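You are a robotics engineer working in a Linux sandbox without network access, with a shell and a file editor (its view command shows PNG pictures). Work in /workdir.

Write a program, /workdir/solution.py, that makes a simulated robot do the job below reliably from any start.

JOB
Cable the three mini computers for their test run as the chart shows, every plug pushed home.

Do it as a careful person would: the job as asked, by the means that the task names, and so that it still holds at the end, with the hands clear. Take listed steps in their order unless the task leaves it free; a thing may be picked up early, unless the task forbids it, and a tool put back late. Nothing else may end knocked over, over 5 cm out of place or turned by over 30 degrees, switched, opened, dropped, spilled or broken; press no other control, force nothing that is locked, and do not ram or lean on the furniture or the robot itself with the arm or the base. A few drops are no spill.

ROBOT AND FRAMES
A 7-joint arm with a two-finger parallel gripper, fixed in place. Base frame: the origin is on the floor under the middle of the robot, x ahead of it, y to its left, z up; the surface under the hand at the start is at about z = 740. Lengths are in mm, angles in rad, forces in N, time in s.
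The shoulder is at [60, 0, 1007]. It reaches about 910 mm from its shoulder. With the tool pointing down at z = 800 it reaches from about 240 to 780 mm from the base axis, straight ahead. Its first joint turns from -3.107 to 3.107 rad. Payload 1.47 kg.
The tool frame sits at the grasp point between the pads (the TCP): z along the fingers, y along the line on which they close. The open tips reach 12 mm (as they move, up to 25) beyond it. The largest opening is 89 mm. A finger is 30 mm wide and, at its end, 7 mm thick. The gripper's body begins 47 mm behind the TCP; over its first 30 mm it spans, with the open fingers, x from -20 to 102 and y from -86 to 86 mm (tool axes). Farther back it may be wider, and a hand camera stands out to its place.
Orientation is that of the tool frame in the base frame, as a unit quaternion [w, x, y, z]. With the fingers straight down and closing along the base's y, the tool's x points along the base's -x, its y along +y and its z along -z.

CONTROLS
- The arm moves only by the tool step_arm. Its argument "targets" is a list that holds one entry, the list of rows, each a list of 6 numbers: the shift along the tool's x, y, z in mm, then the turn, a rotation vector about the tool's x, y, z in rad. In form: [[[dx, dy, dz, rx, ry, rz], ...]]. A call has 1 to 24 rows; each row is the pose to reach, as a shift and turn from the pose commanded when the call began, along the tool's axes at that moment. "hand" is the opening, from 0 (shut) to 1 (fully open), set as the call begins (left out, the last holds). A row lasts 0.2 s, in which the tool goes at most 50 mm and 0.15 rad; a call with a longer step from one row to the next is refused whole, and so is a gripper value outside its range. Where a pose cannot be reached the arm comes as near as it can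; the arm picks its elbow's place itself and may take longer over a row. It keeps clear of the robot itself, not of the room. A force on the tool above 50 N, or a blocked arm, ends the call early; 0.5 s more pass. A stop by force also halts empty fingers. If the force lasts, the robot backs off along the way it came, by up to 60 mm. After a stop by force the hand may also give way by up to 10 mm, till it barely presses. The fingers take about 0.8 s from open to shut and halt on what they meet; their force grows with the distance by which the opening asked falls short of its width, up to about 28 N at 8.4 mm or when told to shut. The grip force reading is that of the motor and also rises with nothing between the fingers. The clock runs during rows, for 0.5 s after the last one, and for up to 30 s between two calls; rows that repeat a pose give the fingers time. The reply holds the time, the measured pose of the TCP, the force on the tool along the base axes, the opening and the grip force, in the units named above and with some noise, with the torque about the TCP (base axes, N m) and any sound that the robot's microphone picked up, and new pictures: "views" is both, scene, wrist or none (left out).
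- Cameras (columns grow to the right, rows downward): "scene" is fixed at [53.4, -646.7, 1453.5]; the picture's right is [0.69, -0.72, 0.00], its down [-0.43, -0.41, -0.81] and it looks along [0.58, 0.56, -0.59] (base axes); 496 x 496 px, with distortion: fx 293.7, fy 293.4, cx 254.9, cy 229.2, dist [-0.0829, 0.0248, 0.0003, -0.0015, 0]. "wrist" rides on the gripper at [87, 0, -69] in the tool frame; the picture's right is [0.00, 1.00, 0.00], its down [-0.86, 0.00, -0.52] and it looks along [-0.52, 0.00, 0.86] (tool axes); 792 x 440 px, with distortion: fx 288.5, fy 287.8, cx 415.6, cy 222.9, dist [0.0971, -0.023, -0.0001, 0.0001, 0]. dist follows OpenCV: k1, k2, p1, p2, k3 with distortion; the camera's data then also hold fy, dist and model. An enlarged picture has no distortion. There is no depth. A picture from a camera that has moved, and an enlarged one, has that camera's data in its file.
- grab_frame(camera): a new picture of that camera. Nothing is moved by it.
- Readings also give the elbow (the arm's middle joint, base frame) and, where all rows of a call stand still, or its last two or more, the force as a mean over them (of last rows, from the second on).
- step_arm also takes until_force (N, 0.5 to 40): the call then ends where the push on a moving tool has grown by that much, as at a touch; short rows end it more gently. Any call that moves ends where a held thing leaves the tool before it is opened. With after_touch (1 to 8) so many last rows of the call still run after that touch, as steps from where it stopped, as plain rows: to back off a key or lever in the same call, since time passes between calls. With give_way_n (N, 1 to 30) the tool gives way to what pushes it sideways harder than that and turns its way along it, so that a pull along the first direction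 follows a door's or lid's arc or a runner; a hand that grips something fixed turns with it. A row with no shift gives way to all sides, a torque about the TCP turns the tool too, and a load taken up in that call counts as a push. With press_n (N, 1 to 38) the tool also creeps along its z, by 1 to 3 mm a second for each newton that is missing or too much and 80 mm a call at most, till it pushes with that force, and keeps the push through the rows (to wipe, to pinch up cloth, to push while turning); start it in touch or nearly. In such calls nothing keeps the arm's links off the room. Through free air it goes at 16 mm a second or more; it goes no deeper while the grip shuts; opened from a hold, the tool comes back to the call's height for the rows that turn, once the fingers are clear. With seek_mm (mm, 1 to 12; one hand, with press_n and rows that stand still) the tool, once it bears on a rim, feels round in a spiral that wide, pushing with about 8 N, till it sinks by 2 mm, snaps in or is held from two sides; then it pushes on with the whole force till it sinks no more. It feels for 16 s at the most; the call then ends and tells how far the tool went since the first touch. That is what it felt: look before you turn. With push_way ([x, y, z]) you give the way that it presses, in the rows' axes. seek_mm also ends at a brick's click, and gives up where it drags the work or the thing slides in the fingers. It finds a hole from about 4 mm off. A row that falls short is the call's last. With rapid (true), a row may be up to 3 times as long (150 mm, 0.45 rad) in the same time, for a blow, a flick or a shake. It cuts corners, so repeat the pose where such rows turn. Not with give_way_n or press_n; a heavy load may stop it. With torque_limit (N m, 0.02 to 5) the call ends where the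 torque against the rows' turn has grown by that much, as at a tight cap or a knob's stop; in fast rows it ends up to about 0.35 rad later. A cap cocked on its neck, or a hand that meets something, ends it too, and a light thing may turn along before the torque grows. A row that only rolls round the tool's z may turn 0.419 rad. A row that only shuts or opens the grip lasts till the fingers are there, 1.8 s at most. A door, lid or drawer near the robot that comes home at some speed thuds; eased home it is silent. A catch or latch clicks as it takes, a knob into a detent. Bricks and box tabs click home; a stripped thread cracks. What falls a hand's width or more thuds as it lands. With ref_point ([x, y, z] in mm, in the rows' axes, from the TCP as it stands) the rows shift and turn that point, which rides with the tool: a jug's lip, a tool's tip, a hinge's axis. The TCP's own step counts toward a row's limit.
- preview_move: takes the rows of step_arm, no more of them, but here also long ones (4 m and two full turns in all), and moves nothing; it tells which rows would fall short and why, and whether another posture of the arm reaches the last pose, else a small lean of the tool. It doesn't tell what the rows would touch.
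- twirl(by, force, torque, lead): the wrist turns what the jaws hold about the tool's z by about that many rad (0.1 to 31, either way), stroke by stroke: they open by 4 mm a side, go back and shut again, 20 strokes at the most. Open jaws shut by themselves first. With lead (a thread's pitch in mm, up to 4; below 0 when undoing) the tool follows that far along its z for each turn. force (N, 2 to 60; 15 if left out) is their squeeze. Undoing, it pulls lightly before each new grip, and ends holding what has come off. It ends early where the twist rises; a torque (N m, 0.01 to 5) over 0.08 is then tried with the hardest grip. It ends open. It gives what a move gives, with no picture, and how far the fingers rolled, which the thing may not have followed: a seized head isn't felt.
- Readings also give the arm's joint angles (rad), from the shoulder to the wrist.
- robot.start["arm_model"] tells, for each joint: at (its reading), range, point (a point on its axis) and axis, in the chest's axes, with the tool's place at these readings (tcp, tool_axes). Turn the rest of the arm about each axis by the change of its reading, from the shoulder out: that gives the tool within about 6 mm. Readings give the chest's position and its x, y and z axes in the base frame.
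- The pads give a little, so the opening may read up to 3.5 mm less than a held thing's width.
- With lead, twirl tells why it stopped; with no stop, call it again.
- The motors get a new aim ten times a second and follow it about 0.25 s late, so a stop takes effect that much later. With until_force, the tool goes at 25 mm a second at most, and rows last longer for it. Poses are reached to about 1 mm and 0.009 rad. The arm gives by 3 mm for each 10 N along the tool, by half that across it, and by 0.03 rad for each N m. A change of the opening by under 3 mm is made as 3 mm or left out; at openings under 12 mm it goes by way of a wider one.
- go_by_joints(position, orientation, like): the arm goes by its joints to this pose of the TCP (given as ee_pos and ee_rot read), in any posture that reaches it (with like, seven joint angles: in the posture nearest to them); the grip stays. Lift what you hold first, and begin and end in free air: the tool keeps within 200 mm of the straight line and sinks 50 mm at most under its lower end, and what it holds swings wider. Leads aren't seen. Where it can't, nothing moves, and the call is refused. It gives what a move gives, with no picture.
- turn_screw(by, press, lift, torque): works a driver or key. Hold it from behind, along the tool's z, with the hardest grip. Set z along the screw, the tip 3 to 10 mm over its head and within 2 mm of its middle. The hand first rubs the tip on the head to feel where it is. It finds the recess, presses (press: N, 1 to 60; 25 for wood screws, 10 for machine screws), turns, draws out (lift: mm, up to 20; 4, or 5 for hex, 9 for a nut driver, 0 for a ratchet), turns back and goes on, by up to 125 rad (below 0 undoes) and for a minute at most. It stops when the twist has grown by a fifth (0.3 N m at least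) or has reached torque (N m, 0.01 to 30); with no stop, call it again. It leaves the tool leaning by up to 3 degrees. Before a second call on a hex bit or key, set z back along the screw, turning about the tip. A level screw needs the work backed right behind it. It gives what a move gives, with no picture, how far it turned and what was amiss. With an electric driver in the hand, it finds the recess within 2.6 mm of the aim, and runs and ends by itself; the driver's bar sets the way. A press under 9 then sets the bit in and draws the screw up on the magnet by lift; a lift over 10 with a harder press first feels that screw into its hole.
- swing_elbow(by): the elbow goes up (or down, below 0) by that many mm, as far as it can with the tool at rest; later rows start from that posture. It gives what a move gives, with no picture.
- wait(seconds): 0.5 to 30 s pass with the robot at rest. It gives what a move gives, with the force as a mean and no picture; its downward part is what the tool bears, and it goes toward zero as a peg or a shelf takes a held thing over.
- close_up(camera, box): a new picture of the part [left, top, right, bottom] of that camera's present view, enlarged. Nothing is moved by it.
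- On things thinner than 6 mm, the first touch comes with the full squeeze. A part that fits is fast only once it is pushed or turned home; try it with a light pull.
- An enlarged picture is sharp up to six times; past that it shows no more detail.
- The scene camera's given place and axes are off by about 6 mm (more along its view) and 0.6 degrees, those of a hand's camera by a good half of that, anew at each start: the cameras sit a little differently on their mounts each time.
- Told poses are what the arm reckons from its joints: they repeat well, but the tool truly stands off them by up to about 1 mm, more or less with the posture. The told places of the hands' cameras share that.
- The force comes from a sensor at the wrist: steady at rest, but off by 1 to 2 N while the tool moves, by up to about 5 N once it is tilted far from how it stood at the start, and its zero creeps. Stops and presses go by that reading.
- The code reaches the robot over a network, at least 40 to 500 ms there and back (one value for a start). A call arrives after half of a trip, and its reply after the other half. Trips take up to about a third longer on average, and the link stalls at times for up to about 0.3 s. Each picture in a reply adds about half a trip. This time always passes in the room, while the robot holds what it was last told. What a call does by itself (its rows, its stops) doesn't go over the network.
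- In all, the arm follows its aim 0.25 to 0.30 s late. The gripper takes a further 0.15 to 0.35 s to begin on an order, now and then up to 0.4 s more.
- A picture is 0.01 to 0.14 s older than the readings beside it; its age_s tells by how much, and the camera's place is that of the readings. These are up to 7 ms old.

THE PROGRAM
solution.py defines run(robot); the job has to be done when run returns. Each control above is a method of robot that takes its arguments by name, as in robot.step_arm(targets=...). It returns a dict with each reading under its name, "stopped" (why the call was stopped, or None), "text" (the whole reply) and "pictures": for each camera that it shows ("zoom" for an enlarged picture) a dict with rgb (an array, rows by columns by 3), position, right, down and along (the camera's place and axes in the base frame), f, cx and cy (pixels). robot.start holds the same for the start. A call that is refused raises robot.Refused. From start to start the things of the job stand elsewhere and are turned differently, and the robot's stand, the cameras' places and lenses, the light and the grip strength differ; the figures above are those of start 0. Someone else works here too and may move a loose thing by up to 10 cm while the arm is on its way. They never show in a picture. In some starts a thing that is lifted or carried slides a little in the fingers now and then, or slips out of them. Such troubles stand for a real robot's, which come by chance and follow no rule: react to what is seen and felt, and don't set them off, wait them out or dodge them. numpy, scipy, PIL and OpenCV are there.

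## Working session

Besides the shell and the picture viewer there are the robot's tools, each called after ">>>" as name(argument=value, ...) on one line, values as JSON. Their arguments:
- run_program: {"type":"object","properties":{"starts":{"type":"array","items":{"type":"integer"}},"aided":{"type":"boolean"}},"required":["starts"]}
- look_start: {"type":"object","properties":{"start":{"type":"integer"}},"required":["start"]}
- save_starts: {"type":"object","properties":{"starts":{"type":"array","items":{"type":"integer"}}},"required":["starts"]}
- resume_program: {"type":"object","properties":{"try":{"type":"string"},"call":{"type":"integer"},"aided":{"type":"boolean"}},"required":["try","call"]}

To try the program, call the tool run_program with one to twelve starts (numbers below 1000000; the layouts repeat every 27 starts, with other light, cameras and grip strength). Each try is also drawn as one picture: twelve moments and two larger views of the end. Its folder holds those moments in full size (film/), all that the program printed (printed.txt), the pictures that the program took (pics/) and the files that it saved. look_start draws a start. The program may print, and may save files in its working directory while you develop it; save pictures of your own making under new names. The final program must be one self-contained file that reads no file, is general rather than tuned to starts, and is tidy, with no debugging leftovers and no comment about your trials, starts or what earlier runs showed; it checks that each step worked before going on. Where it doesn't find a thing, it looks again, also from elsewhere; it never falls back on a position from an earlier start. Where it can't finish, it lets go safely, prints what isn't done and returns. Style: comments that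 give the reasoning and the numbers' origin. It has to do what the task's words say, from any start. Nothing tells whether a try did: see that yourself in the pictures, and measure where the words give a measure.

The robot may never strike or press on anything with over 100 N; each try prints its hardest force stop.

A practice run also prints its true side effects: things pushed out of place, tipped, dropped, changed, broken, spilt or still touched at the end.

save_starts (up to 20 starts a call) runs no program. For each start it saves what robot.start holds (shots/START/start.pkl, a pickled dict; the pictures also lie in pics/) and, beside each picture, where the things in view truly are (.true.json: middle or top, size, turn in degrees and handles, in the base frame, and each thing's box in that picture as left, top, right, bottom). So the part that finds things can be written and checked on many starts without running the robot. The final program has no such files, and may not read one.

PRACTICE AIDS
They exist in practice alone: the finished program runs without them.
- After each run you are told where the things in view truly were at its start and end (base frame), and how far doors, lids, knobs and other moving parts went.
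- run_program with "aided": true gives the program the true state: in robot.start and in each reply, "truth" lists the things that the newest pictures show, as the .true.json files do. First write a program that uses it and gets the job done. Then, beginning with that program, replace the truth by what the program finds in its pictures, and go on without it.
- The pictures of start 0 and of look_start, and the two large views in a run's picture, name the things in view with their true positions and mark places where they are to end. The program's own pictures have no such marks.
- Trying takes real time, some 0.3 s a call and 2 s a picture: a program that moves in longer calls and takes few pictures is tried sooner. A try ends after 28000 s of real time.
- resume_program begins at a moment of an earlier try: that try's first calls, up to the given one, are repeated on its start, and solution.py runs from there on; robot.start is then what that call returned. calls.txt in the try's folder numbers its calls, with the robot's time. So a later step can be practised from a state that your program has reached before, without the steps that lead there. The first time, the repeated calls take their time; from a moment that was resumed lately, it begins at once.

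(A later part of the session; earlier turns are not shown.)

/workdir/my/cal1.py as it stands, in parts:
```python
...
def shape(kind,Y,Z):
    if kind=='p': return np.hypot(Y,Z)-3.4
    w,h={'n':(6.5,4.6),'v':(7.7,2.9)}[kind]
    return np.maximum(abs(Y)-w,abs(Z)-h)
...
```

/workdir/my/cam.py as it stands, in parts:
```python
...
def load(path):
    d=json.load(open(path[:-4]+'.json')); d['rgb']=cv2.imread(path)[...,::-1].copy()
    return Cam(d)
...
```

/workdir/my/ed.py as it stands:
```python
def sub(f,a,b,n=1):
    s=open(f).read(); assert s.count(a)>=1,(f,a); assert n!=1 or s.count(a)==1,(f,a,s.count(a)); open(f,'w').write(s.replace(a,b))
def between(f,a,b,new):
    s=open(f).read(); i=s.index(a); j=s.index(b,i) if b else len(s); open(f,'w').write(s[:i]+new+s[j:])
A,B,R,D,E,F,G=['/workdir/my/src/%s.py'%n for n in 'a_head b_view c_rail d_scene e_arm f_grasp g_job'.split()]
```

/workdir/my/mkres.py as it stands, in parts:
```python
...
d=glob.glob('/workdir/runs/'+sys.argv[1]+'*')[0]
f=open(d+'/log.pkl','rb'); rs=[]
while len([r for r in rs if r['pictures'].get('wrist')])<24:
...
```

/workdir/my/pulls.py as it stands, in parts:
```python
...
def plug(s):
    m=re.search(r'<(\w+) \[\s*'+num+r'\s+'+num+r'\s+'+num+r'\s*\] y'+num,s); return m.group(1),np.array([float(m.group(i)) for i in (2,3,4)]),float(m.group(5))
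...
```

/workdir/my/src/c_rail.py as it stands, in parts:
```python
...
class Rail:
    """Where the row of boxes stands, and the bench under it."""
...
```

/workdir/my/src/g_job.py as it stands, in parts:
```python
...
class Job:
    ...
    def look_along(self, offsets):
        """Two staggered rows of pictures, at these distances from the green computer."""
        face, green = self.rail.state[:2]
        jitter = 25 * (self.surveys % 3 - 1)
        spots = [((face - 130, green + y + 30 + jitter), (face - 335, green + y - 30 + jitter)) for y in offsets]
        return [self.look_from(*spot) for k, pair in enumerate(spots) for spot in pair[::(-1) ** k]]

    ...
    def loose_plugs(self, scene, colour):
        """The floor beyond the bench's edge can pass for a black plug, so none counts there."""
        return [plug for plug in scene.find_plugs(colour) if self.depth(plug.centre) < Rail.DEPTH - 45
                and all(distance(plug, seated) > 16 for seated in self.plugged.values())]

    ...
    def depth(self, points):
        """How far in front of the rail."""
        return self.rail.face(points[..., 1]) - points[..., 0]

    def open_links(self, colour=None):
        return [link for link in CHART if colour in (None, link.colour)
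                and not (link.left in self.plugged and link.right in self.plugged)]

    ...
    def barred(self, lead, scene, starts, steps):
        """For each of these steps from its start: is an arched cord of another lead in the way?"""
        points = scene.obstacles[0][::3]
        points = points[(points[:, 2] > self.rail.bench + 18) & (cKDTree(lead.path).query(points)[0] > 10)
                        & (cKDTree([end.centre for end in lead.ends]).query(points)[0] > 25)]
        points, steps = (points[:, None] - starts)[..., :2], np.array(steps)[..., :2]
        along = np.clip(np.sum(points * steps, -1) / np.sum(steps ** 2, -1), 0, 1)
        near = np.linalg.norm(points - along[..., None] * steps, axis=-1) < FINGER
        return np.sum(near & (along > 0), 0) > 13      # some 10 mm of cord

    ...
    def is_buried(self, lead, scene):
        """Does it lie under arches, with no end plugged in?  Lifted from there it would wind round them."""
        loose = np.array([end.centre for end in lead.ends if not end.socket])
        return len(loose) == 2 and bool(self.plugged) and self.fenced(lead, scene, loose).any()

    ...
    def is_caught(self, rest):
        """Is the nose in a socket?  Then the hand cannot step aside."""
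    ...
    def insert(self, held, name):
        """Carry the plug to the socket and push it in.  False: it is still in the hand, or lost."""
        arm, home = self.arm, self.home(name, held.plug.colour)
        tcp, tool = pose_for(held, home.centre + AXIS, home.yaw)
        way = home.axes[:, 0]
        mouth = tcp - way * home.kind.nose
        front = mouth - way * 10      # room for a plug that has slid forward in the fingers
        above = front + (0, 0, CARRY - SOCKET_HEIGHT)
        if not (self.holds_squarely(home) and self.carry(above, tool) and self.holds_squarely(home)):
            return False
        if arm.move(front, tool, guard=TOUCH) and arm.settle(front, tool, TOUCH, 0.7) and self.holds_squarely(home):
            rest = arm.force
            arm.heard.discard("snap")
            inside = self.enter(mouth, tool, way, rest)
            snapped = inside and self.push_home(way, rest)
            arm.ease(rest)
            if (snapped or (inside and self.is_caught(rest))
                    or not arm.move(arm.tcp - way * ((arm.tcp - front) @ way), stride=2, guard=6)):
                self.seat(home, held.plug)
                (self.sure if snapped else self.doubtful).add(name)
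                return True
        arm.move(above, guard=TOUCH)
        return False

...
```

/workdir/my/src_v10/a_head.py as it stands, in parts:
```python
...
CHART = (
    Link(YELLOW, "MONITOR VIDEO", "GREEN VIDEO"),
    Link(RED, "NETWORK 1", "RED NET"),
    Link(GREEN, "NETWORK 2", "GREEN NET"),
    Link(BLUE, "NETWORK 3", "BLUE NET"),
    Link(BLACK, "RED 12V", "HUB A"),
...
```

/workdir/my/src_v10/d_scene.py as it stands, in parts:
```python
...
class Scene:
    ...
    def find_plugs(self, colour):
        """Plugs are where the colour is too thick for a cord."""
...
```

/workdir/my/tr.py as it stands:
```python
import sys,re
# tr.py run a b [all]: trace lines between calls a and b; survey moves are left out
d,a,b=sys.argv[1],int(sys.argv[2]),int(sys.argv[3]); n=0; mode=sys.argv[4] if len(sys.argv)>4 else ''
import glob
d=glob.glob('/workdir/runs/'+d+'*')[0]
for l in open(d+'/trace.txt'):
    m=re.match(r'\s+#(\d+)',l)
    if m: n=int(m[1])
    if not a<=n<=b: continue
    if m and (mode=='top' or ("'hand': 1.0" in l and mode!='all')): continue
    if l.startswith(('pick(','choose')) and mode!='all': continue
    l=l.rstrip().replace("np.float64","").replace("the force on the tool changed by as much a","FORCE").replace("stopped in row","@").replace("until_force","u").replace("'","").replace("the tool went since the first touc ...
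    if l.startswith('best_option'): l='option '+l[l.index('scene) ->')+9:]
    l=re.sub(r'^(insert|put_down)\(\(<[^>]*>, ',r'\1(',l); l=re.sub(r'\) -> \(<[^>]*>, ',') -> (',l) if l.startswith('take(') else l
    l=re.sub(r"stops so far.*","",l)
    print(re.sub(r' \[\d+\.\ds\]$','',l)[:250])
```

```bash
cd /workdir/my && python st.py 032_start78 980 1010 | uniq | cut -c1-150;  python st.py 032_start80 470 830 | uniq | grep -v "near$" | cut -c1-150; python - <<'E'
import cv2,numpy as np
L=[('032_start78',n) for n in (492,513,533)]+[('032_start78',716),('032_start80',540),('032_start80',560)]
import os,glob
ims=[]
for r,n in L:
    fs=sorted(glob.glob(f'/workdir/runs/{r}/top_*.png'),key=lambda s:abs(int(s.split('_')[-1][:-4])-n))
    i=cv2.imread(fs[0]); i=cv2.resize(i,(600,int(600*i.shape[0]/i.shape[1])),interpolation=cv2.INTER_AREA); ims.append(np.pad(i,((0,480-i.shape[0]),(0,0),(0,0))))
cv2.imwrite('w.png',np.vstack([np.hstack(ims[:3]),np.hstack(ims[3:])]))
E
```

```text
981   take <black [348 -345 742] y-32 s0>, <grasp c-0 b0 (10, 10) t0 e[0 0]> 
985   pull_out  True
985   recover  None
985 == BLUE 12V-HUB C
993 near <black [403 -408 746] y146 s0> <HUB C> n79
993   opt  (1.84, <black [403 -408 746] y146 s0>, BLUE 12V, 1, <grasp c0 b6 (5, 5) t0 e[0 0]>)
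999   take <black [403 -408 746] y146 s0>, <grasp c0 b6 (5, 5) t0 e[0 0]> 
476   pull_out  True
476 == GREEN 12V-HUB B
482 near <HUB B> <black [596 -384 745] y-21 s0> n79
482   opt  (5.78, <black [596 -384 745] y-21 s0>, GREEN 12V, 1, <grasp c4 b21 (5, 5) t0 e[-35 -35]>)
491   take <black [596 -384 745] y-21 s0>, <grasp c4 b21 (5, 5) t0 e[-35 -35]> 
504   insert  True
506 == MONITOR VIDEO-GREEN VIDEO
540 ALL
554 ALL
554 == MONITOR VIDEO-GREEN VIDEO
586 ALL
596   inspect  None
596 == MONITOR VIDEO-GREEN VIDEO
628 ALL
635   take <yellow [500 366 742] y-82 s0>, <grasp c-0 b0 (10, 10) t0 e[0 0]> 
640   pull_out  True
640   recover  None
640 == MONITOR VIDEO-GREEN VIDEO
672 ALL
672 == MONITOR VIDEO-GREEN VIDEO
706 ALL
716   inspect  None
730 ALL
730 == MONITOR VIDEO-GREEN VIDEO
764 ALL
764   buried
771   take <yellow [470 428 742] y-28 s0>, <grasp c0 b0 (10, 10) t0 e[0 0]> 
775   pull_out  True
775   recover  None
775 == MONITOR VIDEO-GREEN VIDEO
781 near <yellow [582 300 745] y-19 s0> <yellow [437 204 745] y-52 s0> n87
781   opt  (1.95, <yellow [582 300 745] y-19 s0>, MONITOR VIDEO, -1, <grasp c1 b6 (5, 5) t0 e[0 36]>)
781   buried
788   take <yellow [361 383 742] y85 s0>, <grasp c-1 b0 (10, 10) t0 e[0 0]> 
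792   pull_out  True
792 == MONITOR VIDEO-GREEN VIDEO
800 near <yellow [536 327 745] y-31 s0> <yellow [397 250 745] y-56 s0> n87
800   opt  (1.87, <yellow [536 327 745] y-31 s0>, MONITOR VIDEO, -1, <grasp c1 b6 (5, 5) t0 e[17 -17]>)
800   buried
808   take <yellow [354 461 742] y7 s0>, <grasp c0 b0 (10, 10) t0 e[0 24]> 
812   pull_out  True
812 == MONITOR VIDEO-GREEN VIDEO
818 near <yellow [501 360 745] y-47 s0> <yellow [354 324 745] y-75 s0> n86
818   opt  (2.81, <yellow [501 360 745] y-47 s0>, MONITOR VIDEO, -1, <grasp c2 b6 (5, 5) t0 e[36 0]>)
818   buried
826   take <yellow [501 360 745] y-48 s0>, <grasp c2 b6 (5, 5) t0 e[36 0]> 
```

View /workdir/my/w.png

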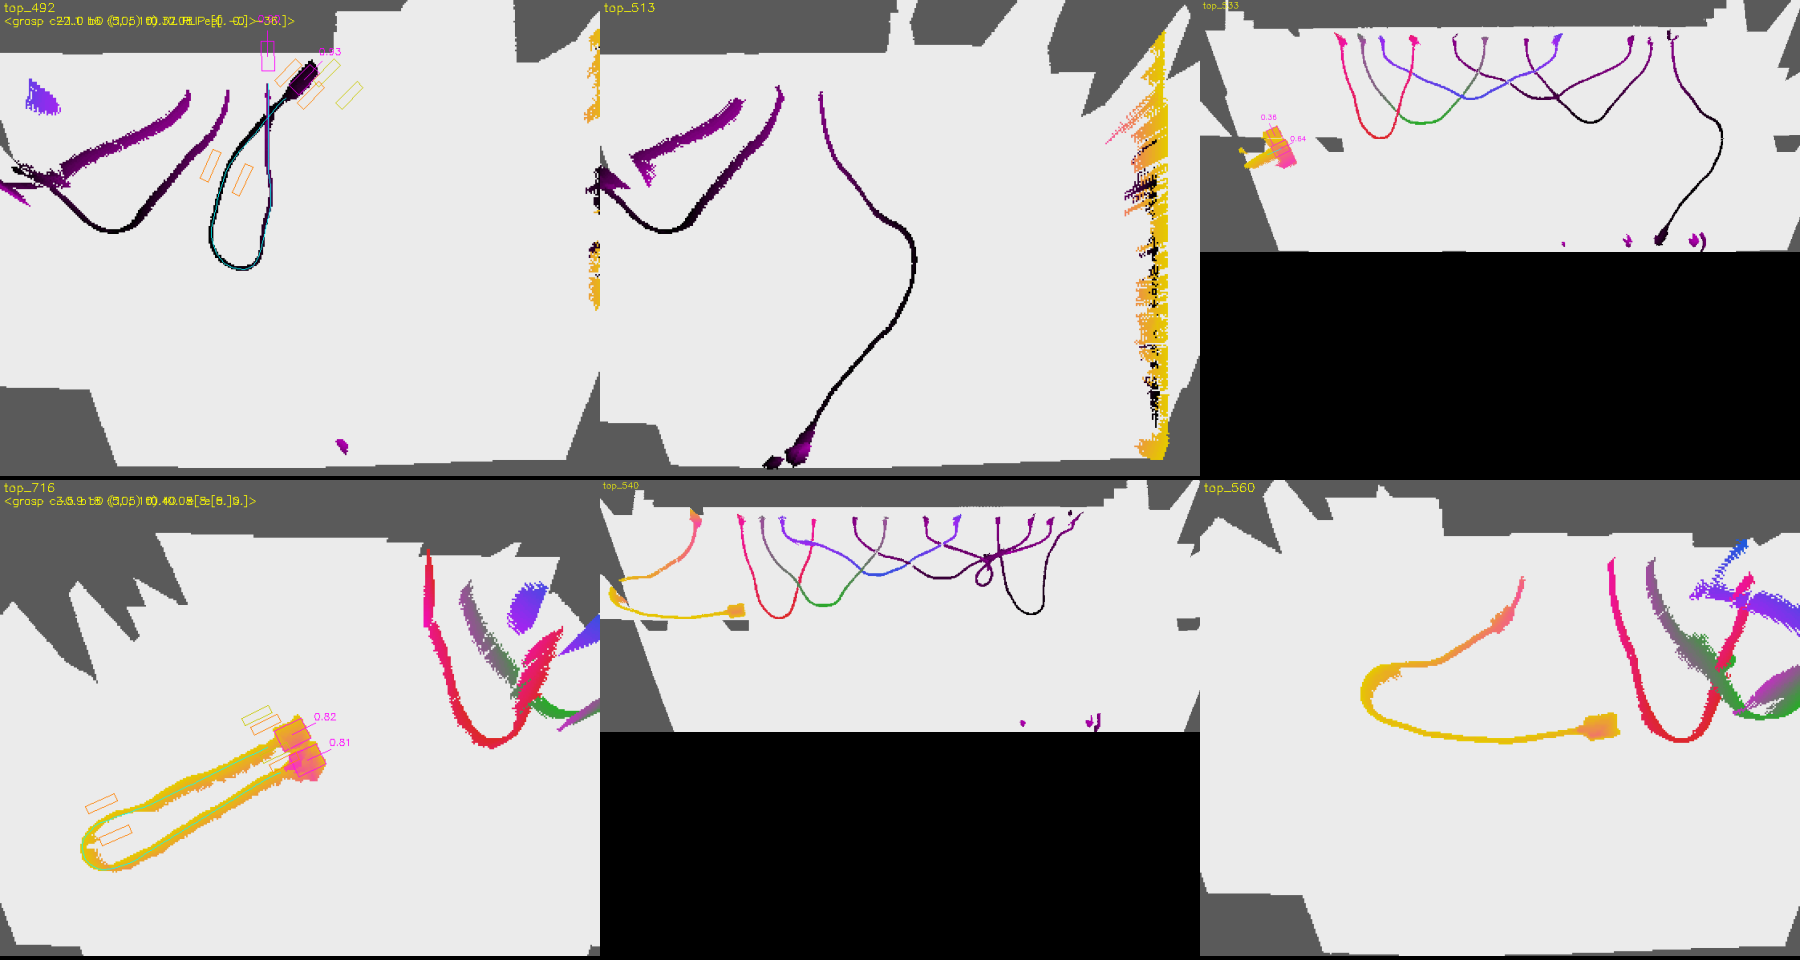

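```bash
cd /workdir/my && python st.py 032_start80 236 300 | uniq | cut -c1-150; python tr.py 032_start80 280 299 all | cut -c1-150 | grep "#"; cat > pic.py <<'E'
# pic.py RUN n n n.. : wrist pictures of these calls (or the next that has one) -> w.png
import sys,glob,pickle,cv2,numpy as np
d=glob.glob('/workdir/runs/'+sys.argv[1]+'*')[0]; want=sorted(map(int,sys.argv[2:])); f=open(d+'/log.pkl','rb'); n=-1; ims=[]
while want:
    name,kw,r=pickle.load(f); n+=1
    if n>=want[0] and r['pictures'].get('wrist'):
        im=cv2.imdecode(r['pictures']['wrist']['rgb'],1)[...,::-1].copy(); cv2.putText(im,str(n),(5,20),0,0.7,(0,0,255),2); ims.append(im); want.pop(0)
while len(ims)%2: ims.append(ims[0]*0)
cv2.imwrite('w.png',np.vstack([np.hstack(ims[k:k+2]) for k in range(0,len(ims),2)]))
E
python pic.py 032_start80 555 560
```

```text
242 near <yellow [558 285 745] y-17 s0> <yellow [545 245 745] y-17 s0> n86
242   opt  (1.72, <yellow [558 285 745] y-17 s0>, MONITOR VIDEO, -1, <grasp c1 b6 (5, 5) t0 e[24 0]>)
242   buried
247   take <yellow [345 308 742] y-38 s0>, <grasp c-1 b0 (10, 10) t0 e[0 0]> 
251   pull_out  True
251 == MONITOR VIDEO-GREEN VIDEO
257 near <yellow [475 320 745] y-26 s0> <yellow [469 265 745] y-25 s0> n87
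257   opt  (2.42, <yellow [475 320 745] y-26 s0>, MONITOR VIDEO, -1, <grasp c1 b6 (5, 5) t0 e[36 0]>)
257   buried
262   take <yellow [315 333 742] y-21 s0>, <grasp c-1 b0 (10, 10) t0 e[0 0]> 
266   pull_out  True
266 == MONITOR VIDEO-GREEN VIDEO
272 near <yellow [448 351 745] y-50 s0> <yellow [435 329 745] y-49 s0> n86
272   opt  (4.30, <yellow [448 351 745] y-50 s0>, MONITOR VIDEO, -1, <grasp c3 b14 (6, 2) t0 e[0 24]>)
272   buried
280   take <yellow [448 351 745] y-49 s0>, <grasp c3 b14 (6, 2) t0 e[0 24]> 
295   insert  False
297   put_down  None
297 == BLUE 12V-HUB C
#280 750s {u: 5.0} [434.8, 394.4, 773.5] F [0.8, 0.3, 0.2] op 21.2 j 0.696 -0.869
#281 754s {u: 5.0} [434.6, 394.7, 852.7] F [0.7, 0.4, 0.0] op 21.2 j 0.67 -0.967
#282 762s {u: 5.0} [574.8, 274.7, 852.3] F [0.4, 0.3, 0.1] op 21.2 j 0.19 -2.065
#283 764s {u: 5.0} [574.8, 274.4, 814.0] F [0.8, 0.8, 0.2] op 21.2 j 0.232 -1.969
#284 765s {u: 5.0} [574.7, 274.4, 814.3] F [0.7, 0.5, 0.0] op 21.2 j 0.232 -1.969
#285 766s {u: 5.0} [573.2, 274.4, 814.1] F [0.7, 0.6, 0.3] op 21.2 j 0.236 -1.955
#286 767s {u: 5.0} [573.3, 274.5, 814.1] F [0.7, 0.4, 0.1] op 21.2 j 0.236 -1.955
#287 770s {u: 3.5} [583.8, 275.2, 813.3] F [0.3, 0.8, 0.4] op 21.2 j 0.232 -1.965  @ 10: the force on the tool changed by as much
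#288 771s {} [585.4, 275.0, 814.2] F [-6.7, 2.0, 0.3] op 21.2 j 0.215 -2.0
#289 773s {} [586.1, 275.1, 814.8] F [-11.1, 2.1, -0.2] op 21.2 j 0.204 -2.025
#290 774s {} [588.0, 275.5, 816.3] F [-14.4, 0.1, 1.5] op 21.2 j 0.204 -2.03
#291 775s {} [590.7, 275.0, 819.9] F [-20.0, 0.9, 2.5] op 21.2 j 0.192 -2.058
#292 777s {} [606.4, 269.2, 828.9] F [-0.7, 0.5, 0.3] op 0.0 j 0.185 -2.063  @ 4: the held thing left the tool; the commande
#293 779s {} [604.1, 276.1, 829.3] F [1.0, 0.4, 0.1] op 0.0 j 0.199 -2.049
#294 783s {u: 6} [573.6, 276.6, 829.8] F [0.8, 0.4, 0.3] op 0.0 j 0.213 -1.99
#295 784s {u: 5.0} [574.2, 274.4, 851.7] F [0.8, 0.5, 0.0] op 0.0 j 0.183 -2.049
#296 786s {hand: (0.35)} [574.4, 274.1, 851.9] F [0.6, 0.5, 0.4] op 30.9 j 0.183 -2.049
#297 787s {u: 5.0} [568.1, 274.2, 860.2] F [0.8, 0.5, 0.3] op 30.9 j 0.176 -2.059
#298 789s {hand: 1.0} [380.3, 149.5, 999.9] F [0.8, 0.5, 0.4] op 88.8 j 0.246 -2.66
#299 796s go_b {} [380.2, -80.0, 1000.0] F [0.6, 0.6, 0.1] op 88.8 j -0.159 2.936
```

View /workdir/my/w.png

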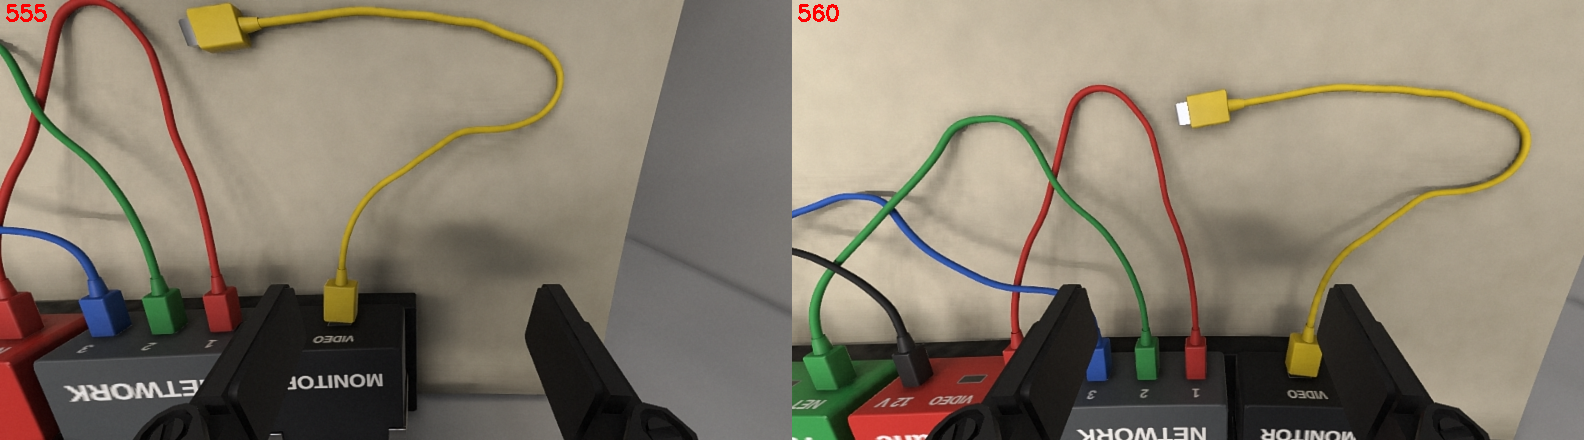

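```bash
cd /workdir/my && python - <<'E'
exec(open('ed.py').read())
sub(G,'''        """The floor beyond the bench's edge can pass for a black plug, so none counts there."""
        return [plug for plug in scene.find_plugs(colour) if self.depth(plug.centre) < Rail.DEPTH - 45
                and all(''','''        """At the bench's edge the floor can pass for a poor likeness of a black plug."""
        return [plug for plug in scene.find_plugs(colour) if (plug.score > 0.45 or self.depth(plug.centre) < 360)
                and all(''')
sub(G,'''        points = scene.obstacles[0][::3]
        points = points[(points[:, 2] > self.rail.bench + 18) & (cKDTree(lead.path).query(points)[0] > 10)
                        & (cKDTree([end.centre for end in lead.ends]).query(points)[0] > 25)]
''','''        points, colours = (part[::3] for part in scene.obstacles)
        done = [link.colour for link in CHART if link not in self.open_links()]
        points = points[np.isin(colours, done) & (points[:, 2] > self.rail.bench + 18)
                        & (cKDTree(lead.path).query(points)[0] > 10)
                        & (cKDTree([end.centre for end in lead.ends]).query(points)[0] > 25)]
''')
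sub(G,'is an arched cord of another lead in the way?','is the arch of a finished link in the way?')
sub(G,'return len(loose) == 2 and bool(self.plugged) and self.fenced','return len(loose) == 2 and self.fenced')
sub(G,'''            if (snapped or (inside and self.is_caught(rest))
''','''            # A plug that has slid out of the fingers with its nose in the socket is most likely still there.
            if (snapped or (inside and (arm.opening < 3 or self.is_caught(rest)))
''')
E
python st.py 032_start166 60 1060 | uniq | grep -v "near$\|pull_out  True\|ALL . leads\|  opt" | cut -c1-130 | awk '{printf "%s | ", $0} /==/{print ""}' | sed 's/<grasp/</g;s/ t0 / /g;s/ s0>/>/g' | cut -c1-330 | head -45
```

```text
63 near <NETWORK 1> <red [507 109 746] y-57> n78 | 71   take <red [484 142 742] y-51>, < c0 b0 (10, 10) e[0 12]>  | 75 == NETWORK 1-RED NET | 
81 near <NETWORK 1> <red [490 172 746] y-71> n79 | 86   take <red [490 172 746] y-71>, < c0 b6 (5, 5) e[0 0]>  | 102   insert  True | 118 == NETWORK 2-GREEN NET | 
124 near <green [502 67 746] y29> <green [522 29 746] y28> n79 | 131   take <green [522 29 746] y28>, < c0 b6 (5, 5) e[0 0]>  | 147   insert  True | 149 == NETWORK 2-GREEN NET | 
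155 near <green [608 87 746] y23> <GREEN NET> n79 | 165   take <green [607 87 748] y22>, < c1 b6 (5, 5) e[-12 0]>  | 180   insert  True | 198 == NETWORK 3-BLUE NET | 
204 near <blue [577 -40 748] y-48 p-10 r-5> <blue [566 -51 746] y-45> n79 | 204   buried | 213   take <blue [438 87 742] y-74>, < c1 b0 (10, 10) e[-24 0]> FAIL | 227 == NETWORK 3-BLUE NET | 
233 near <blue [577 -40 749] y-47 p-10 r-4> <blue [567 -51 746] y-47> n79 | 233   buried | 241   take <blue [444 114 742] y33>, < c2 b0 (10, 5) e[-8 8]> FAIL | 255 == NETWORK 3-BLUE NET | 
261 near <blue [575 -41 749] y-50 p-10 r-7> <blue [567 -53 746] y-48> n78 | 270   take <blue [575 -40 749] y-50>, < c7 b21 (6, 2) e[-50 0]>  | 301   insert  True | 320   press_again  None | 320 == NETWORK 3-BLUE NET | 
326 near <NETWORK 3> <blue [529 -66 746] y-72> n78 | 332   take <blue [529 -66 746] y-71>, < c3 b6 (6, 2) shallow e[0 0]> FAIL | 332 == NETWORK 3-BLUE NET | 
338 near <NETWORK 3> <blue [529 -65 746] y-71> n2 | 346   take <blue [529 -65 746] y-71>, < c2 b6 (6, 2) shallow e[0 0]> FAIL | 346 == NETWORK 3-BLUE NET | 
352 near <NETWORK 3> <blue [529 -66 746] y-71> n78 | 357   take <blue [505 -2 742] y-63>, < c0 b0 (10, 10) e[0 0]>  | 361 == NETWORK 3-BLUE NET | 
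367 near <NETWORK 3> <blue [413 -56 746] y-83> n78 | 375   take <blue [405 -1 742] y-79>, < c0 b0 (10, 10) e[0 12]>  | 393 == NETWORK 3-BLUE NET | 
399 near <NETWORK 3> <blue [490 2 746] y-70> n78 | 407   take <blue [490 2 746] y-70>, < c2 b6 (6, 2) shallow e[0 0]> FAIL | 407 == NETWORK 3-BLUE NET | 
413 near <NETWORK 3> <blue [490 2 746] y-71> n78 | 419   take <blue [490 2 746] y-71>, < c2 b6 (6, 2) shallow e[0 0]> FAIL | 419 == GREEN 12V-HUB B | 
427 near <black [562 -216 745] y23> <black [578 -254 745] y24> n78 <black [565 -327 745] y15> <black [576 -367 745] y16 s | 432   take <black [578 -254 745] y24>, < c0 b6 (5, 5) e[0 0]>  | 444   insert  True | 446 == GREEN 12V-HUB B | 
452 near <black [562 -215 745] y26> <HUB B> n79 <black [464 17 745] y-87> <black [399 18 745] y-131> n2 <black [565 -326  | 457   take <black [562 -215 745] y26>, < c0 b6 (5, 5) e[0 0]>  | 467   insert  True | 469 == RED 12V-HUB A | 
475 near <black [464 18 745] y-86> <black [399 17 745] y-131> n81 | 475   buried | 485   take <black [490 128 742] y60>, < c0 b0 (5, 10) e[8 -8]>  | 490 == RED 12V-HUB A | 
496 near <black [479 29 745] y-71> <black [424 19 745] y-109> n79 | 504 near <black [480 29 745] y-71> <black [424 20 745] y-108> n2 | 504   buried | 511   take <black [424 20 745] y-108>, < c0 b6 (5, 5) e[0 0]>  | 516   put_down  None | 516 == RED 12V-HUB A | 
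522 near <black [484 22 745] y-72> <black [370 47 745] y-134> n79 | 530   take <black [370 47 745] y-134>, < c0 b6 (5, 5) FLIP e[0 0]>  | 545   insert  True | 562   press_again  None | 562 == RED 12V-HUB A | 
598 == RED 12V-HUB A | 
640   inspect  None | 640 == RED 12V-HUB A | 
677   take <black [501 -246 747] y-42>, < c-0 b0 (10, 10) e[0 0]>  | 682   recover  None | 682 == RED 12V-HUB A | 
734 == RED 12V-HUB A | 
776   inspect  None | 776 == RED 12V-HUB A | 
813   take <black [533 -274 760] y-42>, < c-0 b0 (10, 10) e[0 0]>  | 818   recover  None | 818 == MONITOR VIDEO-GREEN VIDEO | 
824 near <yellow [523 321 745] y12> <yellow [531 280 745] y11> n87 | 829   take <yellow [523 321 745] y11>, < c0 b6 (5, 5) e[0 0]>  | 839   insert  True | 841 == MONITOR VIDEO-GREEN VIDEO | 
847 near <MONITOR VIDEO> <yellow [568 252 745] y-24> n87 | 855   take <yellow [568 252 745] y-24>, < c1 b6 (5, 5) e[-25 25]>  | 867   insert  True | 869 == BLUE 12V-HUB C | 
877 near <black [565 -327 745] y16> <black [576 -367 745] y15> n79 | 882   take <black [576 -367 745] y15>, < c0 b6 (5, 5) e[0 0]>  | 892   insert  True | 894 == BLUE 12V-HUB C | 
900 near <black [609 -307 748] y-2> <HUB C> n79 | 905   take <black [510 -302 742] y4>, < c-1 b0 (10, 10) e[0 0]>  | 909 == BLUE 12V-HUB C | 
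915 near <black [458 -259 745] y48> <HUB C> n79 | 920   take <black [458 -259 745] y48>, < c0 b6 (5, 5) e[0 0]>  | 933   insert  True | 935 == NETWORK 3-BLUE NET | 
941 near <NETWORK 3> <blue [610 -95 746] y-47> n79 | 951   take <blue [563 -46 742] y-38>, < c1 b0 (10, 10) e[-17 -17]> FAIL | 951 == RED 12V-HUB A | 
983 ALL <NETWORK 3> <blue [610 -94 746] y-46> n78 | 983 == NETWORK 3-BLUE NET | 
989 near <NETWORK 3> <blue [610 -94 746] y-46> n78 | 999   take <blue [541 -24 742] y-42>, < c0 b0 (10, 10) e[-0 -36]>  | 1018 ALL <NETWORK 3> <blue [567 -122 746] y-56> n78 <black [456 84 750] y114> <HUB A> n79 | 1018 == RED 12V-HUB A | 
1026 near <black [456 83 750] y114> <HUB A> n2 | 1032 near <black [457 84 749] y114> <HUB A> n2 | 1038 near <black [456 84 750] y114> <HUB A> n2 | 1045   take <black [456 84 750] y114>, < c1 b6 (5, 5) shallow e[0 0]>  | 1055   insert  True | 
```

```bash
cd /workdir/my; ls; wc -l src/*; cat build.sh
```

```text
a.png
b.png
base.py
build.sh
cal1.py
cal7.pkl
calchk.py
calchk2.py
calchk3.py
cam.py
cov.py
debug.py
ed.py
ev.py
exp1.py
exp2.py
exp3.py
fin.py
fitdata.pkl
fitdata.py
ins.py
kin.py
lab1.py
lab2.py
lay.py
mkexp.sh
mkres.py
mont.py
off.py
p1.py
p2.py
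p3.py
p4.py
p5.py
p6.py
pic.py
picks.py
prep7.py
pulls.py
rect7.py
scene_m0.png
scene_m1.png
show7.py
src
src_v1
src_v10
src_v2
src_v3
src_v7
src_v8
src_v9
st.py
stiff.pkl
stiff.py
t.py
t10.py
t11.py
t12.py
t13.py
t14.py
t15.py
t16.py
t2.py
t3.py
t4.py
t5.py
t6.py
t7.py
t8.py
t9.py
tops.py
tr.py
w.png
w1.png
w8.pkl
wall.py
wrist_m0.png
wrist_m1.png
wrist_m2.png
wrist_m3.png
  152 src/a_head.py
  124 src/b_view.py
  150 src/c_rail.py
  258 src/d_scene.py
  165 src/e_arm.py
   78 src/f_grasp.py
  722 src/g_job.py
 1649 total
#!/bin/bash
# build.sh [dev]: concatenates the sources into solution.py
cd /workdir/my
python3 - "$@" <<'P'
import glob,sys
s='\n\n'.join(open(f).read().rstrip('\n')+'\n' for f in sorted(glob.glob('src/*.py')))
if len(sys.argv)>1: s+='\nINHAND = %s\n'%('inhand' in sys.argv)+open('debug.py').read()
open('/workdir/solution.py','w').write(s); print(len(s.splitlines()),'lines')
P
```

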